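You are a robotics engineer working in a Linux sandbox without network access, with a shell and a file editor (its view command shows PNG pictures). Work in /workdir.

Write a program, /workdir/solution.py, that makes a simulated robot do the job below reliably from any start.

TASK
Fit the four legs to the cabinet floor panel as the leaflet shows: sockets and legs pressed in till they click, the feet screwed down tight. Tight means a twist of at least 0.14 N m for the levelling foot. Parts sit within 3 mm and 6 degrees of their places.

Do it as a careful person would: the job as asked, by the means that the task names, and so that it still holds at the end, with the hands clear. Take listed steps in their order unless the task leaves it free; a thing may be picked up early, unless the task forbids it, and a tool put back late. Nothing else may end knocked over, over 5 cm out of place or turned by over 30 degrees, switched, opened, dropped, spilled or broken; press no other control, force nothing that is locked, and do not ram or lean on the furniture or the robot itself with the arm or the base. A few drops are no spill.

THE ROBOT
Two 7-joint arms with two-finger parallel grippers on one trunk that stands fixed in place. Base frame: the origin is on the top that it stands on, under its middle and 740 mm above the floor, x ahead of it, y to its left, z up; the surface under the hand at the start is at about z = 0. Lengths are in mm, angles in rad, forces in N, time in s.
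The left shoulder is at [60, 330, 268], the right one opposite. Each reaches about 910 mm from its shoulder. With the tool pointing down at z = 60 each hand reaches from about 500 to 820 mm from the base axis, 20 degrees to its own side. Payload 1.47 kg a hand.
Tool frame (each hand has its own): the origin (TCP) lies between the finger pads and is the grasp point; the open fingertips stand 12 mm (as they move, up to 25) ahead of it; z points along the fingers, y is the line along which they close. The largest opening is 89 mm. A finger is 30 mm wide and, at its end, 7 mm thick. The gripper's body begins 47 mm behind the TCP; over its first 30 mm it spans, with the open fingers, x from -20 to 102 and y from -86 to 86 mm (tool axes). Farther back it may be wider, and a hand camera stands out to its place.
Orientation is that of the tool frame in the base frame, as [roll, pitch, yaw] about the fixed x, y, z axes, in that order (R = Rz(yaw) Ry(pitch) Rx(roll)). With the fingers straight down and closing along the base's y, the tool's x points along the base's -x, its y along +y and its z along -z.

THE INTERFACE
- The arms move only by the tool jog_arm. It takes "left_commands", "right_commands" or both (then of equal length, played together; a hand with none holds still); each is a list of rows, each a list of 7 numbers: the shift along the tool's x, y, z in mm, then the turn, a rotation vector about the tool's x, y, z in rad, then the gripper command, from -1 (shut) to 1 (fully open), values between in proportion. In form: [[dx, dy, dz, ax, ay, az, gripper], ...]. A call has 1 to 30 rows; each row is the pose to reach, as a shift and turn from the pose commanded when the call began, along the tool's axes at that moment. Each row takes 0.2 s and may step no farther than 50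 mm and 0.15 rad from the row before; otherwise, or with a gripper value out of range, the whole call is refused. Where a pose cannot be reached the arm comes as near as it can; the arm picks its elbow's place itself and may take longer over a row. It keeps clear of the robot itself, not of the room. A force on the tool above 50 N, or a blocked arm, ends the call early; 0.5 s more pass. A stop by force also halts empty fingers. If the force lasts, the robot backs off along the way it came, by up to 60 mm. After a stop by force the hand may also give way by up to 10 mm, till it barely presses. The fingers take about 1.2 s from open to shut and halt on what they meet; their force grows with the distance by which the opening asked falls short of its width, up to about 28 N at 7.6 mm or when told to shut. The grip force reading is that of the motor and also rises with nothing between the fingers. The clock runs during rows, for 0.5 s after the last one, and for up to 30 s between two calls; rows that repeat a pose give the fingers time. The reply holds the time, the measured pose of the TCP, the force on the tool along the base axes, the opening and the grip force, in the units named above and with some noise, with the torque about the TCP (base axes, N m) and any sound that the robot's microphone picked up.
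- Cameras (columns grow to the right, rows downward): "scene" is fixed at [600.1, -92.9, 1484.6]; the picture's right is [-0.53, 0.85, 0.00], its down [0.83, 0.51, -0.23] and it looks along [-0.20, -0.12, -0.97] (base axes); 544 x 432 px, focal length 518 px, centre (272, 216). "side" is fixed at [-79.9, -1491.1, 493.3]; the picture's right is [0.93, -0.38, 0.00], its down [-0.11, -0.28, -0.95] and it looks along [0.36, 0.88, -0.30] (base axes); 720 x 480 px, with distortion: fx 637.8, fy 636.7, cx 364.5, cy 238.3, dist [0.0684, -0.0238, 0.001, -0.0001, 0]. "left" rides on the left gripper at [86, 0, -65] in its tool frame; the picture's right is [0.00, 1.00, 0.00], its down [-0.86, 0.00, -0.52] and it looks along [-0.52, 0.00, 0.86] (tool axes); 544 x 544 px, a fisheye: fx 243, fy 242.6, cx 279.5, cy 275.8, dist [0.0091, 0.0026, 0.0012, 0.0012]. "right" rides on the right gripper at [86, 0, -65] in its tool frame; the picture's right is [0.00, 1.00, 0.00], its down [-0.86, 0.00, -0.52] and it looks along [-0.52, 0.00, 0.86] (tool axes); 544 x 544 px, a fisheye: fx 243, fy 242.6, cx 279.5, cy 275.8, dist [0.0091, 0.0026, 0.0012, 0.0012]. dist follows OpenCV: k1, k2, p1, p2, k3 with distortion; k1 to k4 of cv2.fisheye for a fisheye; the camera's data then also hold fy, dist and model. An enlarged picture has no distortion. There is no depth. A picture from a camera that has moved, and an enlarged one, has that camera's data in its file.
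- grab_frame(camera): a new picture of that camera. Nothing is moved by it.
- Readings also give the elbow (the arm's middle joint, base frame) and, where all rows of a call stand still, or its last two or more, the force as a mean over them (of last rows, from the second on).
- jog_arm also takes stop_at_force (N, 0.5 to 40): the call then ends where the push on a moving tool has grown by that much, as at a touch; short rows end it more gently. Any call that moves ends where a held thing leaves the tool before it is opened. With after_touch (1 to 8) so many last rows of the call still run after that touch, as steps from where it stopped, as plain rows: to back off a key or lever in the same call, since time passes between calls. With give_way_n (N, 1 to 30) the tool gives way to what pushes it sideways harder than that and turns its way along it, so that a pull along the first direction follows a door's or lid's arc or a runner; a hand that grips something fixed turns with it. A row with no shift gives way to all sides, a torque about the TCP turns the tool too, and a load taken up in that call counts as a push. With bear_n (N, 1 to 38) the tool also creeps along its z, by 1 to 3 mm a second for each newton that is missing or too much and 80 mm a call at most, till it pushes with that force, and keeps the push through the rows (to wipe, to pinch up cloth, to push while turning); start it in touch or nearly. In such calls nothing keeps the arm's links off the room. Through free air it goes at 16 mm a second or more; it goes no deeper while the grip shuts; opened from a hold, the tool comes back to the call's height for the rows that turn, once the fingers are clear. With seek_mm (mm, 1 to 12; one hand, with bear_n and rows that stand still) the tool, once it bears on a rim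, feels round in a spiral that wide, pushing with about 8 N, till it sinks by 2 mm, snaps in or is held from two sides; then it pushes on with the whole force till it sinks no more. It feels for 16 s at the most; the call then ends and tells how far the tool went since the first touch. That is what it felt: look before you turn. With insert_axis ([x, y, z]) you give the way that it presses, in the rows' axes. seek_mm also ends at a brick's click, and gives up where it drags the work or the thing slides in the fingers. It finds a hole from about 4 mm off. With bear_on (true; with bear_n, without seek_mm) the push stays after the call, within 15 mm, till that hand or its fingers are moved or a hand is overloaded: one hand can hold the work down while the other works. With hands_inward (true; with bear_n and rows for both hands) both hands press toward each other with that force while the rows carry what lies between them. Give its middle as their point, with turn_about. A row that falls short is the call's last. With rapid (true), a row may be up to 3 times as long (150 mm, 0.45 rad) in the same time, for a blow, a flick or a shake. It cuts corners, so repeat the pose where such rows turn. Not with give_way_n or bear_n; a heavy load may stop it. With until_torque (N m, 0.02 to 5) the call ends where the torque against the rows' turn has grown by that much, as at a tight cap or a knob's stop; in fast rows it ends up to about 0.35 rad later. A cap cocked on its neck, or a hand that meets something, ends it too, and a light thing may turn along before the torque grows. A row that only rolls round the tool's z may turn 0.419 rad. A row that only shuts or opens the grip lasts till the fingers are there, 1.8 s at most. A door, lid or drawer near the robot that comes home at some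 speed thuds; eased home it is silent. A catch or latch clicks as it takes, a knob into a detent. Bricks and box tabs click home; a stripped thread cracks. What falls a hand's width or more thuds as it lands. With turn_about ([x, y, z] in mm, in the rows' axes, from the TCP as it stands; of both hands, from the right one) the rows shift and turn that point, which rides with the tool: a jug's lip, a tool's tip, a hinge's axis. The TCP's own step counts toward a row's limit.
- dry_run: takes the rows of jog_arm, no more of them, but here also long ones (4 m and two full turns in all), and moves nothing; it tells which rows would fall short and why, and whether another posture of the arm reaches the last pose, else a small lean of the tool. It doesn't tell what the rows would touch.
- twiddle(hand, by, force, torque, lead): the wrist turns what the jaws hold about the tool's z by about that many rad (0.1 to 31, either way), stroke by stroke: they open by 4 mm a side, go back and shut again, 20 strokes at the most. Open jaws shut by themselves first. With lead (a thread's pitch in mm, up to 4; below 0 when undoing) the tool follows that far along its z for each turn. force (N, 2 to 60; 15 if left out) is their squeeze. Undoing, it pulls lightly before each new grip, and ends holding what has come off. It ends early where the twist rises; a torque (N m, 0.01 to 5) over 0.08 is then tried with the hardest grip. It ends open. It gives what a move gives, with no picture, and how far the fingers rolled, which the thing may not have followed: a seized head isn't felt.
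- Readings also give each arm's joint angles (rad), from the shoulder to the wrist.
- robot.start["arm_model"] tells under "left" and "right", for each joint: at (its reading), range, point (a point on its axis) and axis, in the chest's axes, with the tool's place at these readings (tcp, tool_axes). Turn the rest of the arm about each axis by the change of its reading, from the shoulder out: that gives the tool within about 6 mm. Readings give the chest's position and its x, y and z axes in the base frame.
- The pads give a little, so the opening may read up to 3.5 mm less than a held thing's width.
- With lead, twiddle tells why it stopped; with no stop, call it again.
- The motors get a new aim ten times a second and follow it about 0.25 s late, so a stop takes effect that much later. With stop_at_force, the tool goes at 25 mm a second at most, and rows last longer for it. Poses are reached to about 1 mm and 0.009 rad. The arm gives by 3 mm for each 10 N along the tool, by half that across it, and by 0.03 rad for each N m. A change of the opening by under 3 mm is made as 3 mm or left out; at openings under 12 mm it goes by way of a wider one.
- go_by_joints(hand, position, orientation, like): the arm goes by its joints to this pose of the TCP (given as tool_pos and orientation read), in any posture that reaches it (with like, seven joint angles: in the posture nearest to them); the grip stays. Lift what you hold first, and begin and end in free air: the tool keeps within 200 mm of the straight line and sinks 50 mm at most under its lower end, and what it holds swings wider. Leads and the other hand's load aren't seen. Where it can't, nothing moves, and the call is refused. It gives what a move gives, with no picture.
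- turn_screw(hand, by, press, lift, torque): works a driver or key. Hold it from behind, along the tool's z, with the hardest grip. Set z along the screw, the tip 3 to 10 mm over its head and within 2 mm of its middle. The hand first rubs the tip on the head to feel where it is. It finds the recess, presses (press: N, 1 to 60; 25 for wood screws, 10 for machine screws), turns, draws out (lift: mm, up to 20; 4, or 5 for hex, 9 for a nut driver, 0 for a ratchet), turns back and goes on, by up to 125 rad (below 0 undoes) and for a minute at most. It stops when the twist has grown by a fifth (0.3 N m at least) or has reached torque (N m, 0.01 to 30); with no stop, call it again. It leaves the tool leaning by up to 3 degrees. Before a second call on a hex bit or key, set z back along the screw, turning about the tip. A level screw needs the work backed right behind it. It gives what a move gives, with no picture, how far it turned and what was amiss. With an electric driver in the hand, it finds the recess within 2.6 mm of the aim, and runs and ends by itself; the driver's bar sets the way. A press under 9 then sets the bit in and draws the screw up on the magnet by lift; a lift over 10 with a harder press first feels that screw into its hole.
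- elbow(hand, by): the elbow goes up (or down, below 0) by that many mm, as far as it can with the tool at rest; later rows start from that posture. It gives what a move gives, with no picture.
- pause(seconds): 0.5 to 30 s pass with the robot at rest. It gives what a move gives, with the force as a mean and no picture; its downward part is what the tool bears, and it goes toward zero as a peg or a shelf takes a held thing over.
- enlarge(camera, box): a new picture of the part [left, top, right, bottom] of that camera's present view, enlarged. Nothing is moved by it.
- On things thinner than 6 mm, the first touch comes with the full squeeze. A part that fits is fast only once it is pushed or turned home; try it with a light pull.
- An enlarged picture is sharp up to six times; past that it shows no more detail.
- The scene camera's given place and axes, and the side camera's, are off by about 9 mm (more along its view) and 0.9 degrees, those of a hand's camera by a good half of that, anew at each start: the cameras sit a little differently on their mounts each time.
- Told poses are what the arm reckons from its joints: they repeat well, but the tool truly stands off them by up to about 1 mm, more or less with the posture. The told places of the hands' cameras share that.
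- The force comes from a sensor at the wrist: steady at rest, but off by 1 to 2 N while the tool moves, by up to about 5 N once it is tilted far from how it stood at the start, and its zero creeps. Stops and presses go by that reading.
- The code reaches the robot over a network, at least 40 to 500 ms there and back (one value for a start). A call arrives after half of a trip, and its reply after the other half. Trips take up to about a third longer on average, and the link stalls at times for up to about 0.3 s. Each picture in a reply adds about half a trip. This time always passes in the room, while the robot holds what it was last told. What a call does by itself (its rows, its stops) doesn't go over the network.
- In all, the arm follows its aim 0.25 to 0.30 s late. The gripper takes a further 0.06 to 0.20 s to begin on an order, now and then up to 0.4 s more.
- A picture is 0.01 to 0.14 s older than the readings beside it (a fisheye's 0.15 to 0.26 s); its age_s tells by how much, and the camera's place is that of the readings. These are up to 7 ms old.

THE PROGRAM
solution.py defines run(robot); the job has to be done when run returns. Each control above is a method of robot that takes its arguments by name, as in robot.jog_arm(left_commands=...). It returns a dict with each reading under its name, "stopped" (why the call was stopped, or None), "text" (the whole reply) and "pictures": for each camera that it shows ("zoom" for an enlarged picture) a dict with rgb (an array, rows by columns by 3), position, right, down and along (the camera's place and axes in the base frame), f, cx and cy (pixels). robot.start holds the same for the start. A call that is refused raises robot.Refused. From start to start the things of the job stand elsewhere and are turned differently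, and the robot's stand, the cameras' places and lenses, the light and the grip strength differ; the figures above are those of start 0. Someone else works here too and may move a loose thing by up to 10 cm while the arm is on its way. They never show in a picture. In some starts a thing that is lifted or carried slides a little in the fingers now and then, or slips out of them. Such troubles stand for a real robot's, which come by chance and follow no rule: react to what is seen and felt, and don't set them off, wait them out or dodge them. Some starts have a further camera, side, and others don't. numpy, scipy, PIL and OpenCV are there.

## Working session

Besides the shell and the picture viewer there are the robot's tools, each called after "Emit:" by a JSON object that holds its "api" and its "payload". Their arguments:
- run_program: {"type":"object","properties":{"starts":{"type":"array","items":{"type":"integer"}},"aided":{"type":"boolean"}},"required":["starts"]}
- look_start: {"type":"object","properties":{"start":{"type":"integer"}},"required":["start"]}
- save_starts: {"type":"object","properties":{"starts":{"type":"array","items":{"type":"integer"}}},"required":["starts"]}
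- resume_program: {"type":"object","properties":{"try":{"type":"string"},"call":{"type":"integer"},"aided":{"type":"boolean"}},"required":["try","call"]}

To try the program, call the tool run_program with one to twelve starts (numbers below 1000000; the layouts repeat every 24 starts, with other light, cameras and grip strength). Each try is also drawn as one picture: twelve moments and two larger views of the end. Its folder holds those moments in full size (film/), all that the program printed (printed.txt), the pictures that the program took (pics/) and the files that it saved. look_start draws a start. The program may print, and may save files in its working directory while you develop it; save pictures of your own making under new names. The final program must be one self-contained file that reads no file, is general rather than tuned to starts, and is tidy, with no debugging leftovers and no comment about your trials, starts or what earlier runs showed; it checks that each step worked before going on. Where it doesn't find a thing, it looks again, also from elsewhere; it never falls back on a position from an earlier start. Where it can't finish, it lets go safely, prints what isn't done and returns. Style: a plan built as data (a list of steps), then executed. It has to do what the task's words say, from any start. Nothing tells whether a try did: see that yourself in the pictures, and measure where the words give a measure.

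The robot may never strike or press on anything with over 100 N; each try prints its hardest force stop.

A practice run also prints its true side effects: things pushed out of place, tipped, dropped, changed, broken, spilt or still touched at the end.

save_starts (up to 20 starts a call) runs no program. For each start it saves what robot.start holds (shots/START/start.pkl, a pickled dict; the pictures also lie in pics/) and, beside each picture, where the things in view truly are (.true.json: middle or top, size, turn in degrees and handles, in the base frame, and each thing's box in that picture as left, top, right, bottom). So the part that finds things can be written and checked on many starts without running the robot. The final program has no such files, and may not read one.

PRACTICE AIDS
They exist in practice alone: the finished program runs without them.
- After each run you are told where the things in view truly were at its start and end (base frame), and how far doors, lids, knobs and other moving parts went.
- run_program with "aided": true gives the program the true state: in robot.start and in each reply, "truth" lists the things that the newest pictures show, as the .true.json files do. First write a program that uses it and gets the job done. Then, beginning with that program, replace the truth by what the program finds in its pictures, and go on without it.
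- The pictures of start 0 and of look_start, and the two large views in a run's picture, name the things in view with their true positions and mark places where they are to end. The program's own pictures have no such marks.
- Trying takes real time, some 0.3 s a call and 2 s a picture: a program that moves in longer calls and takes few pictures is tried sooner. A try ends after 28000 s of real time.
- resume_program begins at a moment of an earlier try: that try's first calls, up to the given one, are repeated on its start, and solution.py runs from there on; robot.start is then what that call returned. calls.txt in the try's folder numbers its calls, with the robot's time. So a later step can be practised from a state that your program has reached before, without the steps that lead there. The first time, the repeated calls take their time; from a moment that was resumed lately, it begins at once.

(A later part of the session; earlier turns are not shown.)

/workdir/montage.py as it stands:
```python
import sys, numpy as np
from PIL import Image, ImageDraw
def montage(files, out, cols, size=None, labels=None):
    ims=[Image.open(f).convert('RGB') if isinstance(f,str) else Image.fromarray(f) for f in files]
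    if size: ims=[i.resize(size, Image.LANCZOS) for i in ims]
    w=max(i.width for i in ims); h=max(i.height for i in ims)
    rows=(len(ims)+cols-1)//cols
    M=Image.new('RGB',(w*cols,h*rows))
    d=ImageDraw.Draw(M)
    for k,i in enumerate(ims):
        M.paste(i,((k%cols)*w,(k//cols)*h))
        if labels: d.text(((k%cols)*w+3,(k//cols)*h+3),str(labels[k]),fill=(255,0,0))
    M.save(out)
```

```bash
cd /workdir; cat src/40_plan.py src/50_rig.py
```

```text
# ------------------------------------------------------------------ planning

PAD = 16.0          # half the width of a finger pad
HOVER = 100.0       # the hand comes straight down from this far above its work
GRIP_ANGLES = np.radians(np.arange(-165, 181, 15))
SPINS = np.radians(np.arange(0, 360, 15))
LEVERS = np.array([800, 750, 500, 500, 260, 260, 130])
# A place to work: the tool's pose there, the way back from it, and the postures at both ends of that.
Station = namedtuple('Station', 'cost pose back low high')
# A way to hold a part: its pose in the tool frame, and the width between the pads.
Grasp = namedtuple('Grasp', 'angle pose width')
# A way to move a part; spot is its pose at a stop on the way, or None for the hole.
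Transfer = namedtuple('Transfer', 'cost hand part grasp opening pick place spot')


def grasp_of(part, angle):
    """Pads across the part's axis; at angle 0 the fingers point along it, from its upper end."""
    sine, cosine = np.sin(angle), np.cos(angle)
    from_below = cosine < -0.3
    width, stop = GRIPS[part.kind][int(from_below)]
    tip = fingertip(width)
    overlap = 12.5 if part.kind == 'leg' and not part.standing else PAD
    axis = np.array([sine, 0, -cosine])
    across = np.array([cosine * (1 if angle >= 0 else -1), 0, abs(sine)])
    along = (PAD if from_below else -PAD) * abs(sine) - tip * cosine - stop
    origin = across * (PAD * abs(cosine) + tip * abs(sine) - overlap) + axis * along
    return Grasp(angle, pose_of(origin, (0, np.pi - angle, 0)), width)


def tool_poses(pose, grasp, skews=(0,)):
    """Poses of the tool that hold a part at this pose, with the pads upright."""
    spins = SPINS if abs(pose[2, 2]) > 0.99 else (0, np.pi)
    poses = [pose @ flat_pose(0, 0, spin) @ inverse(grasp.pose) for spin in spins]
    return [shifted(flat_pose(0, 0, skew) @ shifted(tool, -tool[:3, 3]), tool[:3, 3])
            for tool in poses if tool[2, 2] < 0.02 for skew in skews]


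def strain(joints):
    """How awkward postures are: near a limit, twisted or short of freedom."""
    spare = np.minimum(joints - LOWER, UPPER - joints)
    rates = jacobian(*link_frames(joints))
    freedom = np.sqrt(np.abs(np.linalg.det(rates @ np.swapaxes(rates, -1, -2))))
    return (np.exp(-spare / 0.2).sum(-1) + 0.15 * joints[..., 2] ** 2 + 0.1 * joints[..., 4] ** 2
            + 0.6 * np.maximum(-joints[..., 5], 0) + np.maximum(np.abs(joints[..., 0]) - 2, 0)
            + 0.08 / (freedom + 0.03))


class Planner:
    """Finds grasps, viewpoints and ways for one arm while the other stays parked."""

    def __init__(self, scene, rig):
        self.scene, self.rig = scene, rig
        self.random = np.random.default_rng(1)
        self.parking = {hand: rig.joints(hand) for hand in HANDS}
        self.barred = {hand: [] for hand in HANDS}      # postures to which no way was found

    def solids(self, hand, parked=True, **skip):
        other = OTHER[hand]
        joints = self.parking[other] if parked else self.rig.joints(other)
        spheres = Body(other).spheres(joints)
        return self.scene.solids(spheres + (0, 0, 0, 8), **skip)

    @staticmethod
    def hand_gaps(poses, backs, openings, solids):
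        """For each pose, the dozen least gaps around the hand there and on its way back."""
        spheres = np.concatenate([hand_spheres(round(opening)) for opening in openings])
        points = np.array([apply(pose, spheres[:, :3]) for pose in poses])
        lifts = np.linspace(0, 1, 5 if np.any(backs) else 1)[:, None, None, None] * np.array(backs)[:, None]
        return np.sort((solids.distance(points + lifts) - spheres[:, 3]).min(0), 1)[:, :12]

    def rise_to_turn(self, hand):
        """How far a hand should rise to be turned once round, or None if there is no room for that."""
        joints, solids = self.rig.joints(hand), self.solids(hand, parked=False)
        tool = tool_pose(hand, joints)
        for height in (350, 320, 290):
            rise = max(height - tool[2, 3], 0)
            way = follow(hand, joints, shifted(tool, rise * UP))
            if way is not None and self.turning_gap(Body(hand), solids, way[-1]) > 12:
                return rise
        return None

    def turning_gap(self, body, solids, joints):
        turned = np.tile(joints, (len(SPINS), 1))
        turned[:, 6] = SPINS - np.pi
        return np.minimum(*body.gaps(solids, turned)).min()

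    def choose_parking(self):
        """For each arm a folded posture far from the work; where the room has none, it keeps its first one."""
        solids = self.scene.solids()
        for hand in HANDS:
            joints = np.array([(swing, -0.8, 0, 2.45, 0, 1.49, 0) for swing in np.arange(0.6, -2.3, -0.1)])
            body = Body(hand)
            gap = np.minimum.accumulate(np.minimum(*body.gaps(solids, joints)))
            tips = body.centres(joints)[:, -1]
            room = np.minimum(length(tips - shoulder(OTHER[hand])), 850) + np.minimum(
                length((tips - self.scene.panel[:3, 3])[:, :2]), 450)
            if gap[0] > 10:
                self.parking[hand] = joints[np.argmax(room + 12 * np.minimum(gap, 45))]

    def station(self, hand, poses, openings, solids, rise=HOVER, slant=False, least_gap=1.5):
        """The easiest of these tool poses that the hand can come to, straight down or along its fingers; or None."""
        poses = [pose for pose in poses
                 if length(pose[:3, 3] - TOOL_LENGTH * pose[:3, 2] - shoulder(hand)) < 772]
        if not poses:
            return None
        backs = np.array([rise * (-1.3 * pose[:3, 2] if slant else UP) for pose in poses])
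        gaps = self.hand_gaps(poses, backs, openings, solids)
        options = []
        for pose, back, gap in zip(poses, backs, gaps):
            joints = postures(hand, pose) if gap[0] > least_gap else []
            if len(joints):
                costs = strain(joints) + np.exp(-gap / 8).mean() + 0.03 * np.abs(joints - self.rig.joints(hand)).sum(1)
                for barred in self.barred[hand]:
                    costs += 4 * (np.abs(joints - barred)[:, :6].max(1) < 0.7)
                options += [(costs[i], pose, back, joints[i]) for i in np.argsort(costs)[:60]]
        options.sort(key=lambda option: option[0])
        body, best = Body(hand, max(openings)), None
        for first in range(0, min(len(options), 480), 40):
            batch = options[first:first + 40]
            if best and batch[0][0] > best.cost:
                break
            gaps = body.gaps(solids, np.array([option[3] for option in batch]))[0]
            costs = np.array([option[0] for option in batch]) + np.exp(-np.maximum(gaps, 0) / 25)
            for i in [i for i in np.argsort(costs) if gaps[i] > 9][:6]:
                if best and costs[i] > best.cost:
                    break
                _, pose, back, joints = batch[i]
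                way = follow(hand, joints, shifted(pose, back), 3)
                if way is not None and body.gaps(solids, way)[0].min() > 9:
                    best = Station(costs[i], pose, back, joints, way[-1])
        return best

    def pick_station(self, hand, part, grasp, skews=(0,)):
        """Where to take a part with this grasp, and how far to open for it."""
        solids = self.solids(hand, skip_part=part)
        poses = tool_poses(part.pose, grasp, skews)
        for play, slant, cost in ((10, False, 0), (4.5, False, 0.6), (6, True, 1)) if skews == (0,) else ((25, False, 0),):
            opening = min(grasp.width + 2 * play, OPEN)
            pick = self.station(hand, poses, (grasp.width, opening), solids, slant=slant)
            if pick:
                return pick._replace(cost=pick.cost + cost), opening
        return None, None

    def hole_station(self, hand, kind, hole, grasp):
        """Where to hold a part home in a hole. A foot needs room for the hand to turn."""
        solids = self.solids(hand, skip_hole=hole)
        poses = tool_poses(self.scene.hole_pose(hole, SEAT[kind]), grasp)
        rise = ENTRY[kind] - SEAT[kind] + 55
        place = self.station(hand, poses, (grasp.width, grasp.width + 16), solids, rise)
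        if place and kind == 'foot':
            gap = self.turning_gap(Body(hand, 70), solids, place.low)
            return place._replace(cost=place.cost + 3 * np.exp(-gap / 15)) if gap > 0 else None
        return place

    def direct(self, part, hole, places, hands=HANDS):
        """The best way to fit a part without putting it down, or None; places caches stations."""
        best = None
        for hand, angle in itertools.product(hands, sorted(GRIP_ANGLES, key=lambda a: awkward(part.kind, a))):
            cost = awkward(part.kind, angle)
            grasp = grasp_of(part, angle)
            if cost > (best.cost - 1.0 if best else 9) or not tool_poses(part.pose, grasp):
                continue
            key = (hand, angle, part.standing)
            if key not in places:
                places[key] = self.hole_station(hand, part.kind, hole, grasp)
            if not places[key] or (best and cost + places[key].cost > best.cost - 0.3):
                continue
            pick, opening = self.pick_station(hand, part, grasp)
            if pick and (not best or cost + pick.cost + places[key].cost < best.cost):
                best = Transfer(cost + pick.cost + places[key].cost, hand, part, grasp, opening, pick, places[key], None)
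        return best

    def spots(self, part, hands):
        """Free places to put a part down, the handiest for these hands first."""
        scene = self.scene
        points = at_height(GRID[::3, ::3].reshape(-1, 2), 0)
        inset = scene.inset(scene.panel, PANEL, points)
        points[inset > 0, 2] = PANEL[2]
        points = points[(scene.inset(scene.bench, BENCH, points) > 130) & (np.abs(inset) > 75)]
        room = scene.solids(skip_part=part).distance(points + 100 * UP)
        others = [other.middle for other in scene.loose if other is not part] + list(apply(scene.panel, HOLES))
        apart = length(points[:, None, :2] - np.array(others)[:, :2]).min(1)
        costs = sum(((length((points - shoulder(hand))[:, :2]) - 420) / 200) ** 2 for hand in hands)
        costs = costs + 3 * np.exp((90 - apart) / 40) + length(points - part.middle) / 1500
        chosen = []
        for i in np.argsort(costs):
            if room[i] > 85 and apart[i] > 95 and all(length(points[i] - point) > 120 for point in chosen):
                chosen.append(points[i])
                if len(chosen) == 3:
                    break
        return chosen

    def put_station(self, hand, part, grasp, spot):
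        return self.station(hand, tool_poses(spot, grasp), (grasp.width, min(grasp.width + 16, OPEN)),
                            self.solids(hand, skip_part=part))

    def resting_options(self, kind, rest, point):
        standing = abs(np.sin(RESTS[kind][rest])) > 0.99
        return [resting_pose(kind, rest, point[:2], yaw, point[2]) for yaw in ([0] if standing else SPINS[::3])]

    def by_stop(self, part, hole, places):
        """The best way to move a part to where it can be taken anew, or None."""
        picks = []
        for skews in ((0,), (-0.35, 0.35), (-0.7, 0.7))[:1 if part.standing else 3]:
            for hand, angle in itertools.product(HANDS, GRIP_ANGLES):
                grasp = grasp_of(part, angle)
                pick, opening = self.pick_station(hand, part, grasp, skews)
                if pick:
                    picks.append((pick.cost + (1 + pick.pose[2, 2]), hand, grasp, opening, pick))
            if picks:
                break
        picks.sort(key=lambda option: option[0])
        finishers = [hand for (hand, *_), place in places.items() if place]
        finisher = min(finishers or HANDS, key=lambda hand: length(self.scene.hole_pose(hole)[:3, 3] - shoulder(hand)))
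        # A part that cannot be set upright in one go is first laid on its side.
        for rest in (0, 2) if part.kind != 'leg' else (0, 1):
            best = None
            for cost, hand, grasp, opening, pick in picks:
                if best and cost > best.cost - 2:
                    break
                for point in self.spots(part, (hand, finisher)):
                    for spot in self.resting_options(part.kind, rest, point):
                        place = self.put_station(hand, part, grasp, spot)
                        if not place or (best and cost + place.cost > best.cost - 1):
                            continue
                        onward = self.onward(part, Part(part.kind, rest, spot), hole, places)
                        if onward < np.inf and (not best or cost + place.cost + onward < best.cost):
                            best = Transfer(cost + place.cost + onward, hand, part, grasp, opening, pick, place, spot)
                    if best:
                        break
            if best:
                return best
        return None

    def onward(self, part, moved, hole, places):
        """The cost of fitting a part once it has been moved."""
        loose = self.scene.loose
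        self.scene.loose = [other for other in loose if other is not part]
        transfer = self.direct(moved, hole, places)
        self.scene.loose = loose
        return transfer.cost if transfer else 20 if (part.rest, moved.rest) == (1, 2) else np.inf

    def transfer(self, kind, hole):
        """How to bring the most suitable loose part of a kind to a hole, or nearer to it."""
        scene = self.scene
        parts = [part for part in scene.loose if part.kind == kind]
        if not parts:
            raise Setback(f'no {kind} is to be seen')
        holes = [other for other in range(len(HOLES)) if kind not in scene.fitted[other]]

        def effort(part, other):
            ends = np.array([part.middle, scene.hole_pose(other)[:3, 3]])
            return length(ends[0] - ends[1]) / 1000 + min(
                (((length((ends - shoulder(hand))[:, :2]) - 420) / 250) ** 4).sum() for hand in HANDS)

        efforts = np.array([[effort(part, other) for other in holes] for part in parts])
        ranks = efforts[:, holes.index(hole)].argsort().argsort() + 1.0
        for row, column in zip(*linear_sum_assignment(efforts)):
            ranks[row] *= holes[column] != hole
        ranks += [2.5 * part.failures + 5 * (part.distance > SIGHT) for part in parts]
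        parts = [parts[i] for i in np.argsort(ranks)]
        places, found = {}, []
        for way, part in ((self.direct, parts[0]), (self.by_stop, parts[0]),
                          *itertools.product((self.direct, self.by_stop), parts[1:])):
            found += filter(None, [way(part, hole, places)])
            if found and (found[-1].cost < 4 or way == self.by_stop):
                break
        if not found:
            raise Setback(f'no {kind} can be brought to hole {hole + 1}')
        return min(found, key=lambda transfer: transfer.cost)

    def viewpoint(self, hand, target, heights, headings=SPINS[::2]):
        """A station from which the hand's camera has a point in the clear part of its picture."""
        solids = self.solids(hand)
        for pitches in ((0.0, -0.35), (0.35,), (0.7,)):
            poses = []
            for height, heading, pitch in itertools.product(heights, headings, pitches):
                tool = pose_of((0, 0, height), (0, 0, heading)) @ pose_of(turn=(0, np.pi - pitch, 0))
                camera = tool @ CAMERA
                ray = camera[:3, :3] @ (0, -0.25, 1)
                poses.append(shifted(tool, target - camera[:3, 3] - ray * (target[2] - camera[2, 3]) / ray[2]))
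            station = self.station(hand, poses, (OPEN,), solids, rise=0, least_gap=25)
            if station:
                return station
        return None

    def route(self, body, goal):
        """Postures that lead clear of everything from the present one to the goal."""
        hand, start = body.hand, self.rig.joints(body.hand)
        solids = self.solids(hand, parked=False)
        # Ways that rise first are tried first; then ever wider ones, at random.
        vias = [follow(hand, joints, shifted(tool_pose(hand, joints), rise * UP), 3)
                for rise in (80, 170) for joints in (start, goal)]
        vias = [way[-1] for way in vias if way is not None]
        for margin, over_bench, count in ((30, body.loaded, 60), (18, body.loaded, 400), (14, False, 900)):
            share = self.random.random((count, 1))
            spread = np.linspace(0.25, 1.2, count)[:, None]
            samples = start * share + goal * (1 - share) + spread * self.random.normal(size=(count, 7))
            samples[:, 1:2] -= spread / 2
            space = FreeSpace(self.scene, body, solids, np.array([start, goal]), margin, over_bench)
            route = space.join([*vias, *np.clip(samples, LOWER + 0.15, UPPER - 0.15)])
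            if route:
                return route
        self.barred[hand].append(goal)
        raise Setback(f'the {hand} arm finds no clear way')


class FreeSpace:
    """The postures that an arm may pass on its way between two ends."""

    def __init__(self, scene, body, solids, ends, margin, over_bench):
        self.scene, self.body, self.solids = scene, body, solids
        self.ends, self.margin, self.over_bench = ends, margin, over_bench
        self.end_gaps = self.clearance(ends)

    def clearance(self, joints):
        scene, tips = self.scene, link_frames(joints)[1][:, 7] * MIRROR[self.body.hand]
        gaps = [*self.body.gaps(self.solids, joints), tips[:, 2] - 70]
        if self.over_bench:
            # What slips out has to land where it can be taken up again.
            gaps += [scene.inset(scene.bench, BENCH, tips) / 3, 20 + (450 - tips[:, 2]) / 2,
                     20 - scene.inset(scene.leaflet, LEAFLET, tips) / 3]
        return np.minimum.reduce(gaps)

    def advance(self, start, goal):
        """The clear postures on the straight way, and whether they reach its end."""
        way = np.linspace(start, goal, int(np.abs(goal - start) @ LEVERS / 45) + 2)
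        # The way may be as tight as its ends are, but only near them.
        need = np.minimum(self.margin, (self.end_gaps - 3 + np.abs(way[:, None] - self.ends) @ LEVERS / 60).min(1))
        for first in range(1, len(way), 16):
            tight = self.clearance(way[first:first + 16]) < need[first:first + 16]
            if tight.any():
                return way[:first + np.argmax(tight)], False
        return way, True

    def join(self, samples):
        """Grow a tree from either end toward the samples till they meet; returns the way, or None."""
        if self.advance(*self.ends)[1]:
            return list(self.ends)
        trees = [[[end]] for end in self.ends]
        for number, target in enumerate(samples):
            for tree in trees if number % 2 == 0 else trees[::-1]:
                branch = tree[np.argmin(np.abs(np.array([branch[-1] for branch in tree]) - target) @ LEVERS)]
                way, reached = self.advance(branch[-1], target)
                target = way[-1 if reached else len(way) * 3 // 4]
                if reached or len(way) > 2:
                    tree.append(branch + [target])
                else:
                    break
            else:
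                if reached:
                    return self.shorten(trees[0][-1] + trees[1][-1][-2::-1])
        return None

    def shorten(self, route):
        for parts in (1, 3, 3, 1):
            points = [route[0]] + [point for a, b in zip(route, route[1:]) for point in np.linspace(a, b, parts + 1)[1:]]
            route, at = [points[0]], 0
            while at < len(points) - 1:
                at = next((i for i in range(len(points) - 1, at + 1, -1) if self.advance(points[at], points[i])[1]), at + 1)
                route.append(points[at])
            route.reverse()
        return route


def awkward(kind, angle):
    """How unsuited a grip angle is for putting a part home."""
    if kind == 'foot':
        return 0 if abs(angle) < 0.01 else np.inf
    if abs(angle) > 1.6:
        return np.inf
    if kind == 'socket':
        return 1.5 * abs(angle)
    # With the camera on its upper side, a leg hides its socket.
    return abs(abs(angle) - 0.85) * (1.2 if abs(angle) > 0.85 else 0.3) + 0.6 * (angle > 0)


def pieces(hand, start, goal):
    """Stops on a straight way through joint space, so close that the tool moves nearly straight between them."""
    tips = link_frames(np.linspace(start, goal, 9))[1][:, 7]
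    bow = length(tips - np.linspace(tips[0], tips[-1], 9)).max()
    sag = min(tips[0, 2], tips[-1, 2]) - tips[:, 2].min()
    if bow < 130 and sag < 30 and (np.abs(goal - start) < (1.3, 1.3, 1.0, 1.3, 1.3, 1.3, 2.8)).all():
        return [goal]
    middle = (start + goal) / 2
    return pieces(hand, start, middle) + pieces(hand, middle, goal)


# -------------------------------------------------------------- the controls

class Rig:
    """The robot's controls, in terms of poses."""

    def __init__(self, robot):
        self.robot = robot
        self.readings = dict(robot.start)
        self.openings = {hand: OPEN for hand in HANDS}
        # Where the hand camera's told place puts the tool, against the tool's own reading.
        self.offsets = {hand: np.zeros(3) for hand in HANDS}
        self.clicks = 0

    def call(self, name, **arguments):
        try:
            reply = getattr(self.robot, name)(**arguments)
        except self.robot.Refused as refusal:
            raise Setback(f'{name} was refused: {refusal}') from None
        self.readings.update(reply)
        self.clicks += len(re.findall('snap|click', str(reply.get('heard', ''))))
        return reply

    def joints(self, hand):
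        return np.array(self.readings[f'{hand}_joint angles'], float)

    def width(self, hand):
        return self.readings[f'{hand}_gripper_width']

    def pose(self, hand):
        turn = Rotation.from_euler('xyz', self.readings[f'{hand}_orientation']).as_rotvec()
        return pose_of(self.readings[f'{hand}_tool_pos'] + self.offsets[hand], turn)

    def picture(self, camera):
        """A picture taken with the arms at rest."""
        self.call('pause', seconds=0.5)
        picture = self.call('grab_frame', camera=camera)['pictures'][camera]
        if camera in HANDS:
            self.offsets[camera] += picture['position'] - (self.pose(camera) @ CAMERA)[:3, 3]
        return picture

    def jog(self, hand, steps, **options):
        rows = [[*map(float, step), 2 * float(self.openings[hand]) / OPEN - 1] for step in steps]
        return self.call('jog_arm', **{f'{hand}_commands': rows}, **options)

    def move(self, hand, goal, stride=30.0, **options):
        """Go straight to a pose."""
        way = inverse(self.pose(hand)) @ goal
        step = np.append(way[:3, 3], turn_of(way))
        count = min(int(max(length(step[:3]) / stride, length(step[3:]) / 0.12)) + 1, 30)
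        return self.jog(hand, np.outer(np.arange(1, count + 1) / count, step), **options)

    def shift(self, hand, shift, **options):
        return self.move(hand, shifted(self.pose(hand), shift), **options)

    def roll(self, hand, last_joint):
        """Turn the hand about its own axis till the last joint reads so."""
        turn = (last_joint - self.joints(hand)[6]) * MIRROR[hand][1]
        count = int(abs(turn) / 0.3) + 1
        return self.jog(hand, np.outer(np.arange(1, count + 1) / count, (0, 0, 0, 0, 0, turn)))

    def grip(self, hand, opening):
        self.openings[hand] = opening
        return self.jog(hand, np.zeros((1, 6)))

    def bear(self, hand, force, rows=3, **options):
        """Press straight down."""
        down = [float(value) for value in -self.pose(hand)[2, :3]]
        return self.jog(hand, np.zeros((rows, 6)), bear_n=force, insert_axis=down, **options)

    def go(self, hand, joints):
        """Go to a posture by the joints; a way that is refused is gone in shorter steps."""
        pose, start = tool_pose(hand, joints), self.joints(hand)
        try:
            return self.call('go_by_joints', hand=hand, position=pose[:3, 3].tolist(), like=joints.tolist(),
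                             orientation=Rotation.from_matrix(pose[:3, :3]).as_euler('xyz').tolist())
        except Setback:
            if np.abs(joints - start).max() < 0.25:
                return self.move(hand, pose)
        reply = self.go(hand, (start + joints) / 2)
        stuck = np.abs(joints - self.joints(hand)).max() > 0.8 * np.abs(joints - start).max()
        return reply if reply['stopped'] or stuck else self.go(hand, joints)
```

```bash
cd /workdir; cat src/60_job.py src/90_dev.py; cat mm.py build.py
```

```text
# ------------------------------------------------------------------- the job

NEAR = 340.0        # a part that was seen from nearer than this can be taken
TOUCH = 5.0         # N
PUSH = 38.0         # N
Load = namedtuple('Load', 'hand part grasp')


def overlap(one, other):
    """Whether two sightings are of the same part, because they take up the same room."""
    a, b = (part_spheres(part.shape, part.pose) for part in (one, other))
    return (length(a[:, None, :3] - b[:, :3]) < 0.7 * (a[:, 3:] + b[:, 3])).any()


class Job:
    """The steps of the plan. Each checks its result, and raises Setback if it is wanting."""

    def __init__(self, robot):
        self.rig, self.scene = Rig(robot), Scene()
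        self.planner = Planner(self.scene, self.rig)
        self.mounts = {camera: np.zeros(6) for camera in (*HANDS, 'scene')}
        self.load = None
        self.fast = set()
        self.seen = np.zeros(GRID.shape[:2], bool)
        self.doubts = []
        self.early_views = [self.view(camera, robot.start['pictures'][camera]) for camera in self.mounts]

    # Looking

    def body(self, hand):
        if self.load and self.load.hand == hand:
            return Body(hand, self.rig.width(hand), part_spheres(self.load.part.shape, self.load.grasp.pose))
        return Body(hand, self.rig.width(hand))

    def view(self, camera, picture):
        spheres = [self.body(hand).spheres(self.rig.joints(hand)) for hand in HANDS]
        spheres += [beads(start, end, radius) for start, end, radius in fixed_cylinders() if end[2] > 20]
        return View(camera, picture, np.concatenate(spheres), self.mounts[camera])

    def close_view(self, hand, picture):
        """A view of what is right before a hand, where only that hand can be in the way."""
        spheres = hand_spheres(round(self.rig.width(hand)))
        return View(hand, picture, np.c_[apply(self.rig.pose(hand), spheres[:, :3]), spheres[:, 3]], self.mounts[hand])

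    def look(self, camera):
        return self.view(camera, self.rig.picture(camera))

    def map_room(self):
        scene, views = self.scene, self.early_views
        scene.bench = find_bench(views)
        scene.panel = find_panel(views, scene.inset(scene.bench, BENCH, at_height(GRID, 0)) > 100)
        scene.leaflet, scene.bench = find_leaflet(views, scene)

    def follow_panel(self, view):
        """Bring the panel's pose up to date; tells whether this view shows it well."""
        scene = self.scene
        view.hide(view.hull(scene.leaflet_corners()))
        panel, support, hits = refine_panel(view, scene, scene.panel, (12, 6, 3, 2))
        if support < 0.45 and hits > 50 * support:
            guess = find_panel([view, self.look('scene')], length(GRID - scene.panel[:2, 3]) < 160)
            guess = guess @ flat_pose(0, 0, np.pi * round((yaw_of(scene.panel) - yaw_of(guess)) / np.pi))
            panel, support, hits = refine_panel(view, scene, guess, (24, 14, 6, 3, 2))
        if support < 0.45 or hits < 45:
            return False
        scene.panel = panel
        return True

    def notice(self, view):
        """Bring the list of loose parts up to date."""
        scene, eye = self.scene, view.pose[:3, 3]
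        finder = PartFinder(view, scene)
        cells = at_height(GRID, 20)
        shown = view.sample(finder.known, view.project(cells)) & (length(cells - eye) < 0.8 * SIGHT)
        self.seen |= shown
        scene.loose = [part for part in scene.loose
                       if length(part.middle - eye) > max(part.distance, 0.8 * SIGHT) or not finder.is_gone(part)]
        scene.clutter += [xy for xy in finder.clutter() if all(length(xy - old) > 40 for old in scene.clutter)]
        for xy in scene.clutter:
            finder.explain(CLUTTER, flat_pose(*xy, 0))
        parts, doubts = finder.search(SIGHT)
        for part in parts:
            same = [old for old in scene.loose if overlap(old, part)]
            if all(part.distance < max(old.distance, NEAR) for old in same):
                part.failures = max((old.failures for old in same), default=0)
                scene.loose = [old for old in scene.loose if old not in same] + [part]
        self.doubts += doubts
        return parts

    def observe(self, hand):
        view = self.look(hand)
        self.follow_panel(view)
        return self.notice(view)

    def visit(self, point, heights=(170, 240)):
        """Look at a place with the hand that gets there best; tells whether one does."""
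        stations = [(self.planner.viewpoint(hand, point, heights), hand) for hand in HANDS]
        stations = [(station.cost + 0.5 * self.is_parked(hand), station, hand) for station, hand in stations if station]
        if not stations:
            return False
        _, station, hand = min(stations, key=lambda option: option[0])
        self.go_empty(hand, station.low)
        self.observe(hand)
        return True

    def unseen_place(self):
        """The middle of the largest stretch of bench that has not been looked at, or None."""
        scene, cells = self.scene, at_height(GRID, 0)
        possible = (scene.inset(scene.bench, BENCH, cells) > 40) & (scene.inset(scene.leaflet, LEAFLET, cells) < 0)
        reach = np.minimum(*(length(GRID - shoulder(hand)[:2]) for hand in HANDS))
        possible &= (reach > 70) & (reach < 950) & (length(GRID) > 60)
        unseen = cv2.erode((possible & ~self.seen).astype(np.float32), disc(1))
        amount = cv2.GaussianBlur(unseen, (0, 0), 7) * unseen * np.exp(-length(cells - scene.panel[:3, 3]) / 400)
        return cells.reshape(-1, 3)[np.argmax(amount)] if amount.any() else None

    def lacking(self, kind):
        """How many more parts of a kind there have to be."""
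        return (sum(kind not in fitted for fitted in self.scene.fitted)
                - sum(part.kind == kind and part.distance < 0.8 * SIGHT for part in self.scene.loose))

    def search(self, kinds):
        """Look round till all the parts of these kinds are known."""
        scene, visited = self.scene, []
        for _ in range(16):
            if all(self.lacking(kind) <= 0 for kind in kinds):
                return
            known = [part.middle for part in scene.loose if part.distance < 0.8 * SIGHT]
            leads = [part.middle for part in scene.loose if part.distance >= 0.8 * SIGHT]
            leads += [doubt for doubt in self.doubts if all(length(doubt - place) > 60 for place in known)]
            leads = [lead for lead in leads if all(length(lead - place) > 70 for place in visited)]
            place = leads[0] if leads else self.unseen_place()
            if place is None:
                break
            visited.append(place)
            self.seen |= length(GRID - place[:2]) < 50
            self.visit(place)
        self.seen[:] = False
        self.doubts = []

    # Moving

    def confirm(self, hand, reply):
        """Make sure that a move through free air went through, and that the load is still in the hand."""
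        if reply['stopped']:
            self.rig.call('pause', seconds=1.0)
        self.confirm_load(hand)
        if reply['stopped']:
            raise Setback(f"the {hand} arm stopped: {reply['stopped']}")

    def confirm_load(self, hand):
        if self.load and self.load.hand == hand and self.rig.width(hand) < self.load.grasp.width - 8:
            kind, self.load = self.load.part.kind, None
            self.seen[:] = False
            self.doubts = [self.rig.pose(hand)[:3, 3] * (1, 1, 0)]
            raise Setback(f'a {kind} has slipped out of the {hand} hand')

    def travel(self, hand, goal):
        rig = self.rig
        for _ in range(4):
            if np.abs(rig.joints(hand) - goal).max() < 0.02:
                return
            route = self.planner.route(self.body(hand), goal)
            for stop in [stop for a, b in zip(route, route[1:]) for stop in pieces(hand, a, b)]:
                self.confirm(hand, rig.go(hand, stop))
                if np.abs(rig.joints(hand) - stop).max() > 0.3:
                    break
            else:
                return
        raise Setback(f'the {hand} arm does not take up the posture asked for')

    def is_parked(self, hand):
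        return np.abs(self.rig.joints(hand) - self.planner.parking[hand]).max() < 0.3

    def park(self, hand):
        if not self.is_parked(hand):
            self.travel(hand, self.planner.parking[hand])

    def go_empty(self, hand, goal):
        """Bring a hand to a posture and open it, with the other one out of its way."""
        self.park(OTHER[hand])
        self.travel(hand, goal)
        if self.rig.openings[hand] < OPEN:
            self.rig.grip(hand, OPEN)

    def let_go(self, hand, back):
        width, self.load = self.rig.width(hand), None
        self.rig.grip(hand, min(width + 16, OPEN))
        # After a press the commanded pose lies deep in the work, so the first row has to be long.
        self.confirm(hand, self.rig.shift(hand, back, stride=48))

    # Handling

    def take(self, transfer):
        rig, scene, planner = self.rig, self.scene, self.planner
        hand, planned, grasp, pick = transfer.hand, transfer.part, transfer.grasp, transfer.pick
        planned.failures += 1
        self.go_empty(hand, pick.high)
        if not any(overlap(part, planned) and part.distance < NEAR for part in self.observe(hand)) and planned in scene.loose:
            self.visit(planned.middle, (130, 180))
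            if planned in scene.loose:
                scene.loose.remove(planned)
            self.go_empty(hand, pick.high)
        part = min(scene.loose, key=lambda part: length(part.middle - planned.middle), default=planned)
        change = part.pose @ inverse(planned.pose)
        goal = change @ pick.pose
        if part not in scene.loose or (part.kind, part.rest) != (planned.kind, planned.rest):
            raise Setback(f'the {planned.kind} is not where it was')
        if length(part.middle - planned.middle) > 25 or length(turn_of(change)) > 0.3 or planner.hand_gaps(
                [goal], [pick.back], (grasp.width, transfer.opening), planner.solids(hand, skip_part=part)).min() < 0:
            part.failures -= 1
            raise Setback(f'the {part.kind} has to be taken in another way')
        rig.openings[hand] = transfer.opening
        rig.move(hand, shifted(goal, 0.6 * pick.back), stride=10)
        if rig.move(hand, goal, stop_at_force=TOUCH + 1)['stopped']:
            rig.move(hand, shifted(goal, pick.back))
            raise Setback(f'the hand met something on its way to the {part.kind}')
        held = inverse(rig.pose(hand)) @ part.pose
        rig.grip(hand, 0.0)
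        if abs(rig.width(hand) - grasp.width) > 4.5:
            rig.grip(hand, max(transfer.opening, rig.width(hand)))
            rig.shift(hand, pick.back)
            raise Setback(f'the fingers did not close on the {part.kind}')
        # The fingers centre the part between them.
        held = pose_of((held[0, 3], 0, held[2, 3]), (0, np.arctan2(held[0, 2], held[2, 2]), 0))
        scene.loose.remove(part)
        self.load = Load(hand, part, grasp._replace(pose=held))
        self.confirm(hand, rig.shift(hand, pick.back, stride=20))

    def put_down(self, place):
        rig, (hand, part, grasp) = self.rig, self.load
        self.travel(hand, place.high)
        rig.move(hand, shifted(place.pose, -4 * UP), stop_at_force=TOUCH)
        self.confirm_load(hand)
        part.pose = place.pose @ grasp.pose
        part.rest = int(np.argmin(np.abs(np.sin(RESTS[part.kind]) - part.pose[2, 2])))
        self.scene.loose.append(part)
        self.let_go(hand, place.back)

    def aim(self, hole):
        """Look at hole and load; returns the tool's pose that holds the part upright there, its end at height 0."""
        rig, (hand, part, grasp) = self.rig, self.load
        picture = rig.picture(hand)
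        self.confirm_load(hand)
        held, support, hits = refine_hold(self.close_view(hand, picture), part.shape, grasp.pose)
        if support > 0.45 and hits > 15:
            self.load = Load(hand, part, grasp._replace(pose=held))
        if not self.follow_panel(self.view(hand, picture)):
            raise Setback('the panel is not where it was')
        pose = rig.pose(hand) @ self.load.grasp.pose
        lean = np.cross(pose[:3, 2], UP)
        pose = pose_of(turn=lean / np.sinc(np.arcsin(length(lean)) / np.pi)) @ pose
        pose[:3, 3] = self.scene.hole_pose(hole)[:3, 3]
        return pose @ inverse(self.load.grasp.pose)

    def insert(self, place, hole):
        """Lower the load into a hole, feeling for it where need be."""
        rig, (hand, part, _) = self.rig, self.load
        entry = ENTRY[part.kind]

        def height():
            return (rig.pose(hand) @ self.load.grasp.pose)[2, 3]

        for _ in range(4):
            self.travel(hand, place.high)
            goal = self.aim(hole)
            if length(goal[:2, 3] - place.pose[:2, 3]) < 20 and length(turn_of(inverse(goal) @ place.pose)) < 0.2:
                rig.move(hand, shifted(goal, (entry + 35) * UP), stride=10)
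                if not rig.move(hand, shifted(goal, (entry + 5) * UP), stop_at_force=TOUCH)['stopped']:
                    rig.move(hand, shifted(goal, (entry + 4) * UP))
                    rig.move(hand, shifted(goal, (SEAT[part.kind] - 3) * UP), stride=3, stop_at_force=TOUCH)
                self.confirm_load(hand)
                if abs(height() - entry) < 4:
                    rig.bear(hand, 10 if part.kind == 'foot' else PUSH, seek_mm=5)
                    self.confirm_load(hand)
                if height() < entry - 6:
                    return
                self.confirm(hand, rig.shift(hand, 50 * UP))
            place = self.planner.hole_station(hand, part.kind, hole, self.load.grasp)
            if not place:
                break
        raise Setback(f'the {part.kind} does not go into hole {hole + 1}')

    def press(self, hand, clicks):
        """Press down till there is a further click."""
        for _ in range(2):
            if self.rig.clicks == clicks:
                self.rig.bear(hand, PUSH, rows=15)
        return self.rig.clicks > clicks

    def screw(self, hand):
        """Turn the foot between the fingers till it is tight."""
        rig, self.load = self.rig, None
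        for _ in range(3):
            reply = rig.call('twiddle', hand=hand, by=31, force=20, torque=TIGHT, lead=THREAD_PITCH)
            rig.openings[hand] = rig.width(hand)
            if reply['stopped'] or rig.pose(hand)[2, 3] < SEAT['foot'] + 28:
                break
        return 'rose to the torque' in str(reply['stopped'])

    def fasten_again(self, kind, hole):
        """Press a part that stands in its hole home from above, or screw it down."""
        rig, planner = self.rig, self.planner
        grasp = grasp_of(Part(kind, 0, np.eye(4)), 0.0)
        places = [(planner.hole_station(hand, kind, hole, grasp), hand) for hand in HANDS]
        if not any(place for place, _ in places):
            raise Setback(f'no hand reaches hole {hole + 1} from above')
        place, hand = min((option for option in places if option[0]), key=lambda option: option[0].cost)
        self.go_empty(hand, place.high)
        rig.shift(hand, 35 * UP)
        if not self.follow_panel(self.look(hand)):
            raise Setback('the panel is not where it was')
        goal = place.pose.copy()
        goal[:2, 3] = self.scene.hole_pose(hole)[:2, 3]
        rig.openings[hand] = {'socket': 30.0, 'leg': 13.0, 'foot': OPEN}[kind]
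        rig.move(hand, shifted(goal, place.back), stride=5)
        rig.move(hand, shifted(goal, 4 * UP), stop_at_force=TOUCH)
        return hand, self.screw(hand) if kind == 'foot' else self.press(hand, rig.clicks)

    # The steps

    def survey(self):
        """Turn each hand once round to find the bench, the leaflet and the panel; then park the arms."""
        rig, planner = self.rig, self.planner
        self.map_room()
        for hand in HANDS:
            rise = planner.rise_to_turn(hand)
            if rise is not None:
                self.confirm(hand, rig.shift(hand, rise * UP))
                for last_joint in np.array([2.35, 0.8, -0.8, -2.35]) * np.copysign(1, rig.joints(hand)[6]):
                    self.confirm(hand, rig.roll(hand, last_joint))
                    self.early_views.append(self.look(hand))
        self.map_room()
        planner.choose_parking()
        for hand in sorted(HANDS, key=lambda hand: -length(rig.pose(hand)[:3, 3] - shoulder(OTHER[hand]))):
            self.park(hand)
        self.early_views.append(self.look('scene'))
        self.map_room()

    def calibrate(self, hand):
        """Find how a hand's camera sits on its mount, by looking at the panel from all sides."""
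        scene = self.scene
        holes = apply(scene.panel, HOLES)
        middle, nearest = holes.mean(0), holes[np.argmin(length(holes - shoulder(hand)))]
        target = middle + (nearest - middle) * np.clip((length((middle - shoulder(hand))[:2]) - 430) / 200, 0, 1)
        views = []
        for quarter, heights in enumerate(((150, 190), (220, 260)) * 2):
            station = self.planner.viewpoint(hand, target, heights, quarter * np.pi / 2 + np.array([-0.3, 0, 0.3]))
            if station:
                self.go_empty(hand, station.low)
                views.append(self.look(hand))
                views[-1].hide(views[-1].hull(scene.leaflet_corners()))
        if not views:
            raise Setback(f'the {hand} hand does not get to see the panel')
        mount, panel, support, hits = calibrate(views, scene)
        if support < 0.55 or hits < 120:
            self.early_views = self.early_views[-8:] + views + [self.look('scene')]
            self.map_room()
            raise Setback(f'the {hand} camera does not find the edges of the panel')
        self.mounts[hand], scene.panel = mount, panel
        self.early_views += views
        for view in self.early_views:
            view.mount(self.mounts[view.camera])
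        scene.leaflet = find_leaflet(self.early_views, scene)[0]

    def find_parts(self):
        while self.early_views:
            view = self.early_views.pop()
            if view.camera in HANDS:
                view.hide(view.hull(self.scene.leaflet_corners()))
                self.notice(view)
        self.search(SHAPES)

    def fit(self, kind, hole):
        """Bring a part to a hole, make it fast, and see that it sits at its height."""
        rig, scene = self.rig, self.scene
        if kind in scene.fitted[hole]:
            hand, fast = self.fasten_again(kind, hole)
        else:
            for _ in range(4):
                self.search([kind])
                transfer = self.planner.transfer(kind, hole)
                self.take(transfer)
                if transfer.spot is None:
                    break
                self.put_down(transfer.place)
            else:
                raise Setback(f'no {kind} has come to lie handy')
            hand, clicks = transfer.hand, rig.clicks
            self.insert(transfer.place, hole)
            scene.fitted[hole].append(kind)
            fast = self.screw(hand) if kind == 'foot' else self.press(hand, clicks)
        self.let_go(hand, 95 * UP)
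        rig.grip(hand, OPEN)
        picture = rig.picture(hand)
        view = self.view(hand, picture)
        self.follow_panel(view)
        error, support = seat_error(self.close_view(hand, picture), scene, hole)
        self.notice(view)
        if not fast:
            raise Setback(f'the {kind} in hole {hole + 1} is not fast')

    def clear_hands(self):
        for hand in sorted(HANDS, key=self.is_parked):
            self.park(hand)

    def recover(self):
        """After a setback, put down whatever is in the hand."""
        if self.load:
            hand, part, grasp = self.load
            for point, rest in itertools.product(self.planner.spots(part, [hand]), dict.fromkeys((0, part.rest))):
                for spot in self.planner.resting_options(part.kind, rest, point):
                    place = self.planner.put_station(hand, part, grasp, spot)
                    if place:
                        return self.put_down(place)
            raise Setback(f'there is no place for the {part.kind}')


Step = namedtuple('Step', 'text action arguments')
PLAN = [
    Step('find the panel', Job.survey, ()),
    *(Step(f'calibrate the {hand} camera', Job.calibrate, (hand,)) for hand in HANDS),
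    Step('find the parts', Job.find_parts, ()),
    *(Step(f'press in socket {hole + 1}', Job.fit, ('socket', hole)) for hole in range(len(HOLES))),
    *(Step(f'press in leg {hole + 1}', Job.fit, ('leg', hole)) for hole in range(len(HOLES))),
    *(Step(f'screw down foot {hole + 1}', Job.fit, ('foot', hole)) for hole in range(len(HOLES))),
    Step('take the hands away', Job.clear_hands, ()),
]
ATTEMPTS = 8


def carry_out(job, step):
    """Try a step till it works; tells whether it did."""
    for _ in range(ATTEMPTS):
        try:
            job.recover()
            step.action(job, *step.arguments)
            return True
        except Setback as setback:
            print(f'{step.text}: {setback}')
    return False


def run(robot):
    job = Job(robot)
    for number, step in enumerate(PLAN):
        if not carry_out(job, step):
            print('Not done:', '; '.join(step.text for step in PLAN[number:]))
            return
        print('Done:', step.text)
# ---- development logging only
import time as _time
np.set_printoptions(suppress=True, linewidth=220, precision=2)
_T0 = _time.time()
_N = [0, 0]
_KIND = {'corner socket': 'socket', 'threaded leg': 'leg', 'levelling foot': 'foot'}
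_TRUTH = [None]
_call = Rig.call
def _logged(self, name, **k):
    t = _time.time(); _N[0] += 1
    hand = k.get('hand') or ('left' if 'left_commands' in k else 'right' if 'right_commands' in k else None)
    try:
        r = _call(self, name, **k)
    except Setback as e:
        print(f'  #{_N[0]} {name} REFUSED', e, k); raise
    if 'truth' in r: _TRUTH[0] = r['truth']
    if name == 'grab_frame':
        _N[1] += 1; print(f'  #{_N[0]} pic {_N[1]} {k["camera"]}')
    elif hand:
        o = {a: b for a, b in k.items() if a in ('stop_at_force', 'bear_n', 'seek_mm', 'by', 'torque')}
        p = self.pose(hand)
        line = f'  #{_N[0]} t{r["t"]:.0f} {name[:3]} {hand[0]} {p[:3,3].round(1)} tilt{np.degrees(np.arccos(np.clip(-p[2,2],-1,1))):.0f} w{self.width(hand)} F{r[hand+"_force"]} {o or ""}'
        if name == 'go_by_joints':
            line += f' q{self.joints(hand)} dq{np.abs(self.joints(hand)-k["like"]).max():.2f} dp{length(p[:3,3]-k["position"]):.1f}'
        for key in r:
            if key in ('heard', 'fingers rolled', 'strokes') or 'since the first' in key: line += f' {key[-14:]}={r[key]}'
        if r['stopped']: line += ' STOP ' + str(r['stopped'])[:130].replace('the force on the tool changed by as much as was asked', 'touch').split('; the commanded')[0]
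        print(line)
    elif r.get('heard'): print('  heard', r['heard'])
    return r
Rig.call = _logged
def _wrap(owner, name, show):
    f = owner[name] if isinstance(owner, dict) else getattr(owner, name)
    def g(*a, **k):
        t = _time.time(); r = f(*a, **k); s = show(r, *a, **k)
        if s: print(f'    {name} ({_time.time()-t:.1f}s)', s)
        return r
    if isinstance(owner, dict): owner[name] = g
    else: setattr(owner, name, g)
def _flat(p): return f'({p[0,3]:.1f},{p[1,3]:.1f},{np.degrees(yaw_of(p)):.1f})'
def _part(p):
    s = f'{p.kind[0]}{p.rest}({p.middle[0]:.0f},{p.middle[1]:.0f}' + ('' if p.standing else f',{np.degrees(yaw_of(p.pose)):.0f}') + f')r{p.distance:.0f}'
    things = [t for t in _TRUTH[0] or [] if t['name'] in _KIND]
    if things:
        t = min(things, key=lambda t: length(p.middle[:2] - t['centre'][:2]))
        s += f'e{length(p.middle[:2] - t["centre"][:2]):.1f}' + ('' if _KIND[t['name']] == p.kind else '!!')
    return s
_G = globals()
_wrap(Job, 'map_room', lambda r, j: f'bench{_flat(j.scene.bench)} panel{_flat(j.scene.panel)} leaflet{_flat(j.scene.leaflet)}')
_wrap(_G, 'calibrate', lambda r, v, s: f'{len(v)} views mount {r[0][:3]} {np.degrees(r[0][3:])} panel{_flat(r[1])} sup {r[2]:.2f} hits {r[3]:.0f}')
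_wrap(_G, 'refine_panel', lambda r, v, s, p, sp: f'{_flat(r[0])} moved {length(apply(r[0],HOLES)-apply(p,HOLES)).max():.1f} sup {r[1]:.2f} hits {r[2]:.0f}')
_wrap(_G, 'refine_hold', lambda r, v, s, h: f'end {h[:3,3]} d {r[0][:3,3]-h[:3,3]} tilt {np.degrees(turn_of(r[0]@inverse(h))[1]):.1f} sup {r[1]:.2f} hits {r[2]:.0f}')
_wrap(_G, 'seat_error', lambda r, *a: f'{r[0]:.1f} sup {r[1]:.2f}')
_wrap(Job, 'notice', lambda r, j, v: ' '.join(map(_part, r)) + f' | loose {"".join(sorted(p.kind[0] for p in j.scene.loose))} doubts {len(j.doubts)}')
_wrap(Job, 'visit', lambda r, j, p, *a: f'{p.round()} {r}')
_wrap(Planner, 'transfer', lambda r, p, k, h: f'{r.hand} {_part(r.part)} angle {np.degrees(r.grasp.angle):.0f} open {r.opening} cost {r.cost:.1f} hole {p.scene.hole_pose(h)[:2,3]} spot {None if r.spot is None else r.spot[:3,3]}')
_carry = carry_out
def carry_out(job, step):
    print(f'== {step.text} (call {_N[0]}, real {_time.time()-_T0:.0f}s)')
    return _carry(job, step)

import pickle as _pickle
_REC = []
_pic = Rig.picture
def _picture(self, camera):
    p = _pic(self, camera); j = _JOB[0]; sc = j.scene
    _REC.append(dict(n=_N[1], call=_N[0], camera=camera, picture={k: v for k, v in p.items() if k != 'rgb'}, truth=_TRUTH[0],
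        readings={k: v for k, v in self.readings.items() if k.startswith(('left_', 'right_'))}, offsets={h: self.offsets[h].copy() for h in HANDS}, mounts=dict(j.mounts),
        bench=sc.bench, leaflet=sc.leaflet, panel=sc.panel, fitted=[list(f) for f in sc.fitted], clutter=list(sc.clutter),
        loose=[(q.kind, q.rest, q.pose, q.distance) for q in sc.loose],
        load=j.load and (j.load.hand, j.load.part.kind, tuple(j.load.grasp))))
    _pickle.dump(_REC, open('rec.pkl', 'wb'))
    return p
Rig.picture = _picture
_JOB = []
_init = Job.__init__
def _job(self, robot):
    _JOB.append(self); _init(self, robot)
Job.__init__ = _job
import sys,glob,os
from montage import montage
from PIL import Image
import numpy as np
def pics(run): return sorted((f for f in glob.glob(f'{run}/pics/*.png') if not os.path.basename(f).startswith('000')),key=lambda f:int(os.path.basename(f).split('_')[0]))
if __name__=='__main__':
    os.path.exists('m1.png') and os.remove('m1.png')
    P=pics(glob.glob(f'runs/{sys.argv[1]}*')[0])
    montage([P[int(n)-1] for n in sys.argv[2:]],'m1.png',min(3,len(sys.argv)-2),labels=sys.argv[2:])
import glob,sys
def source(dev=False):
    s=''.join(open(f).read() for f in sorted(glob.glob('/workdir/src/[0-8]*.py')))
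    if dev: s+='\n\n'+open('/workdir/src/90_dev.py').read()
    return s
if __name__=='__main__':
    open('/workdir/solution.py','w').write(source('dev' in sys.argv))
```

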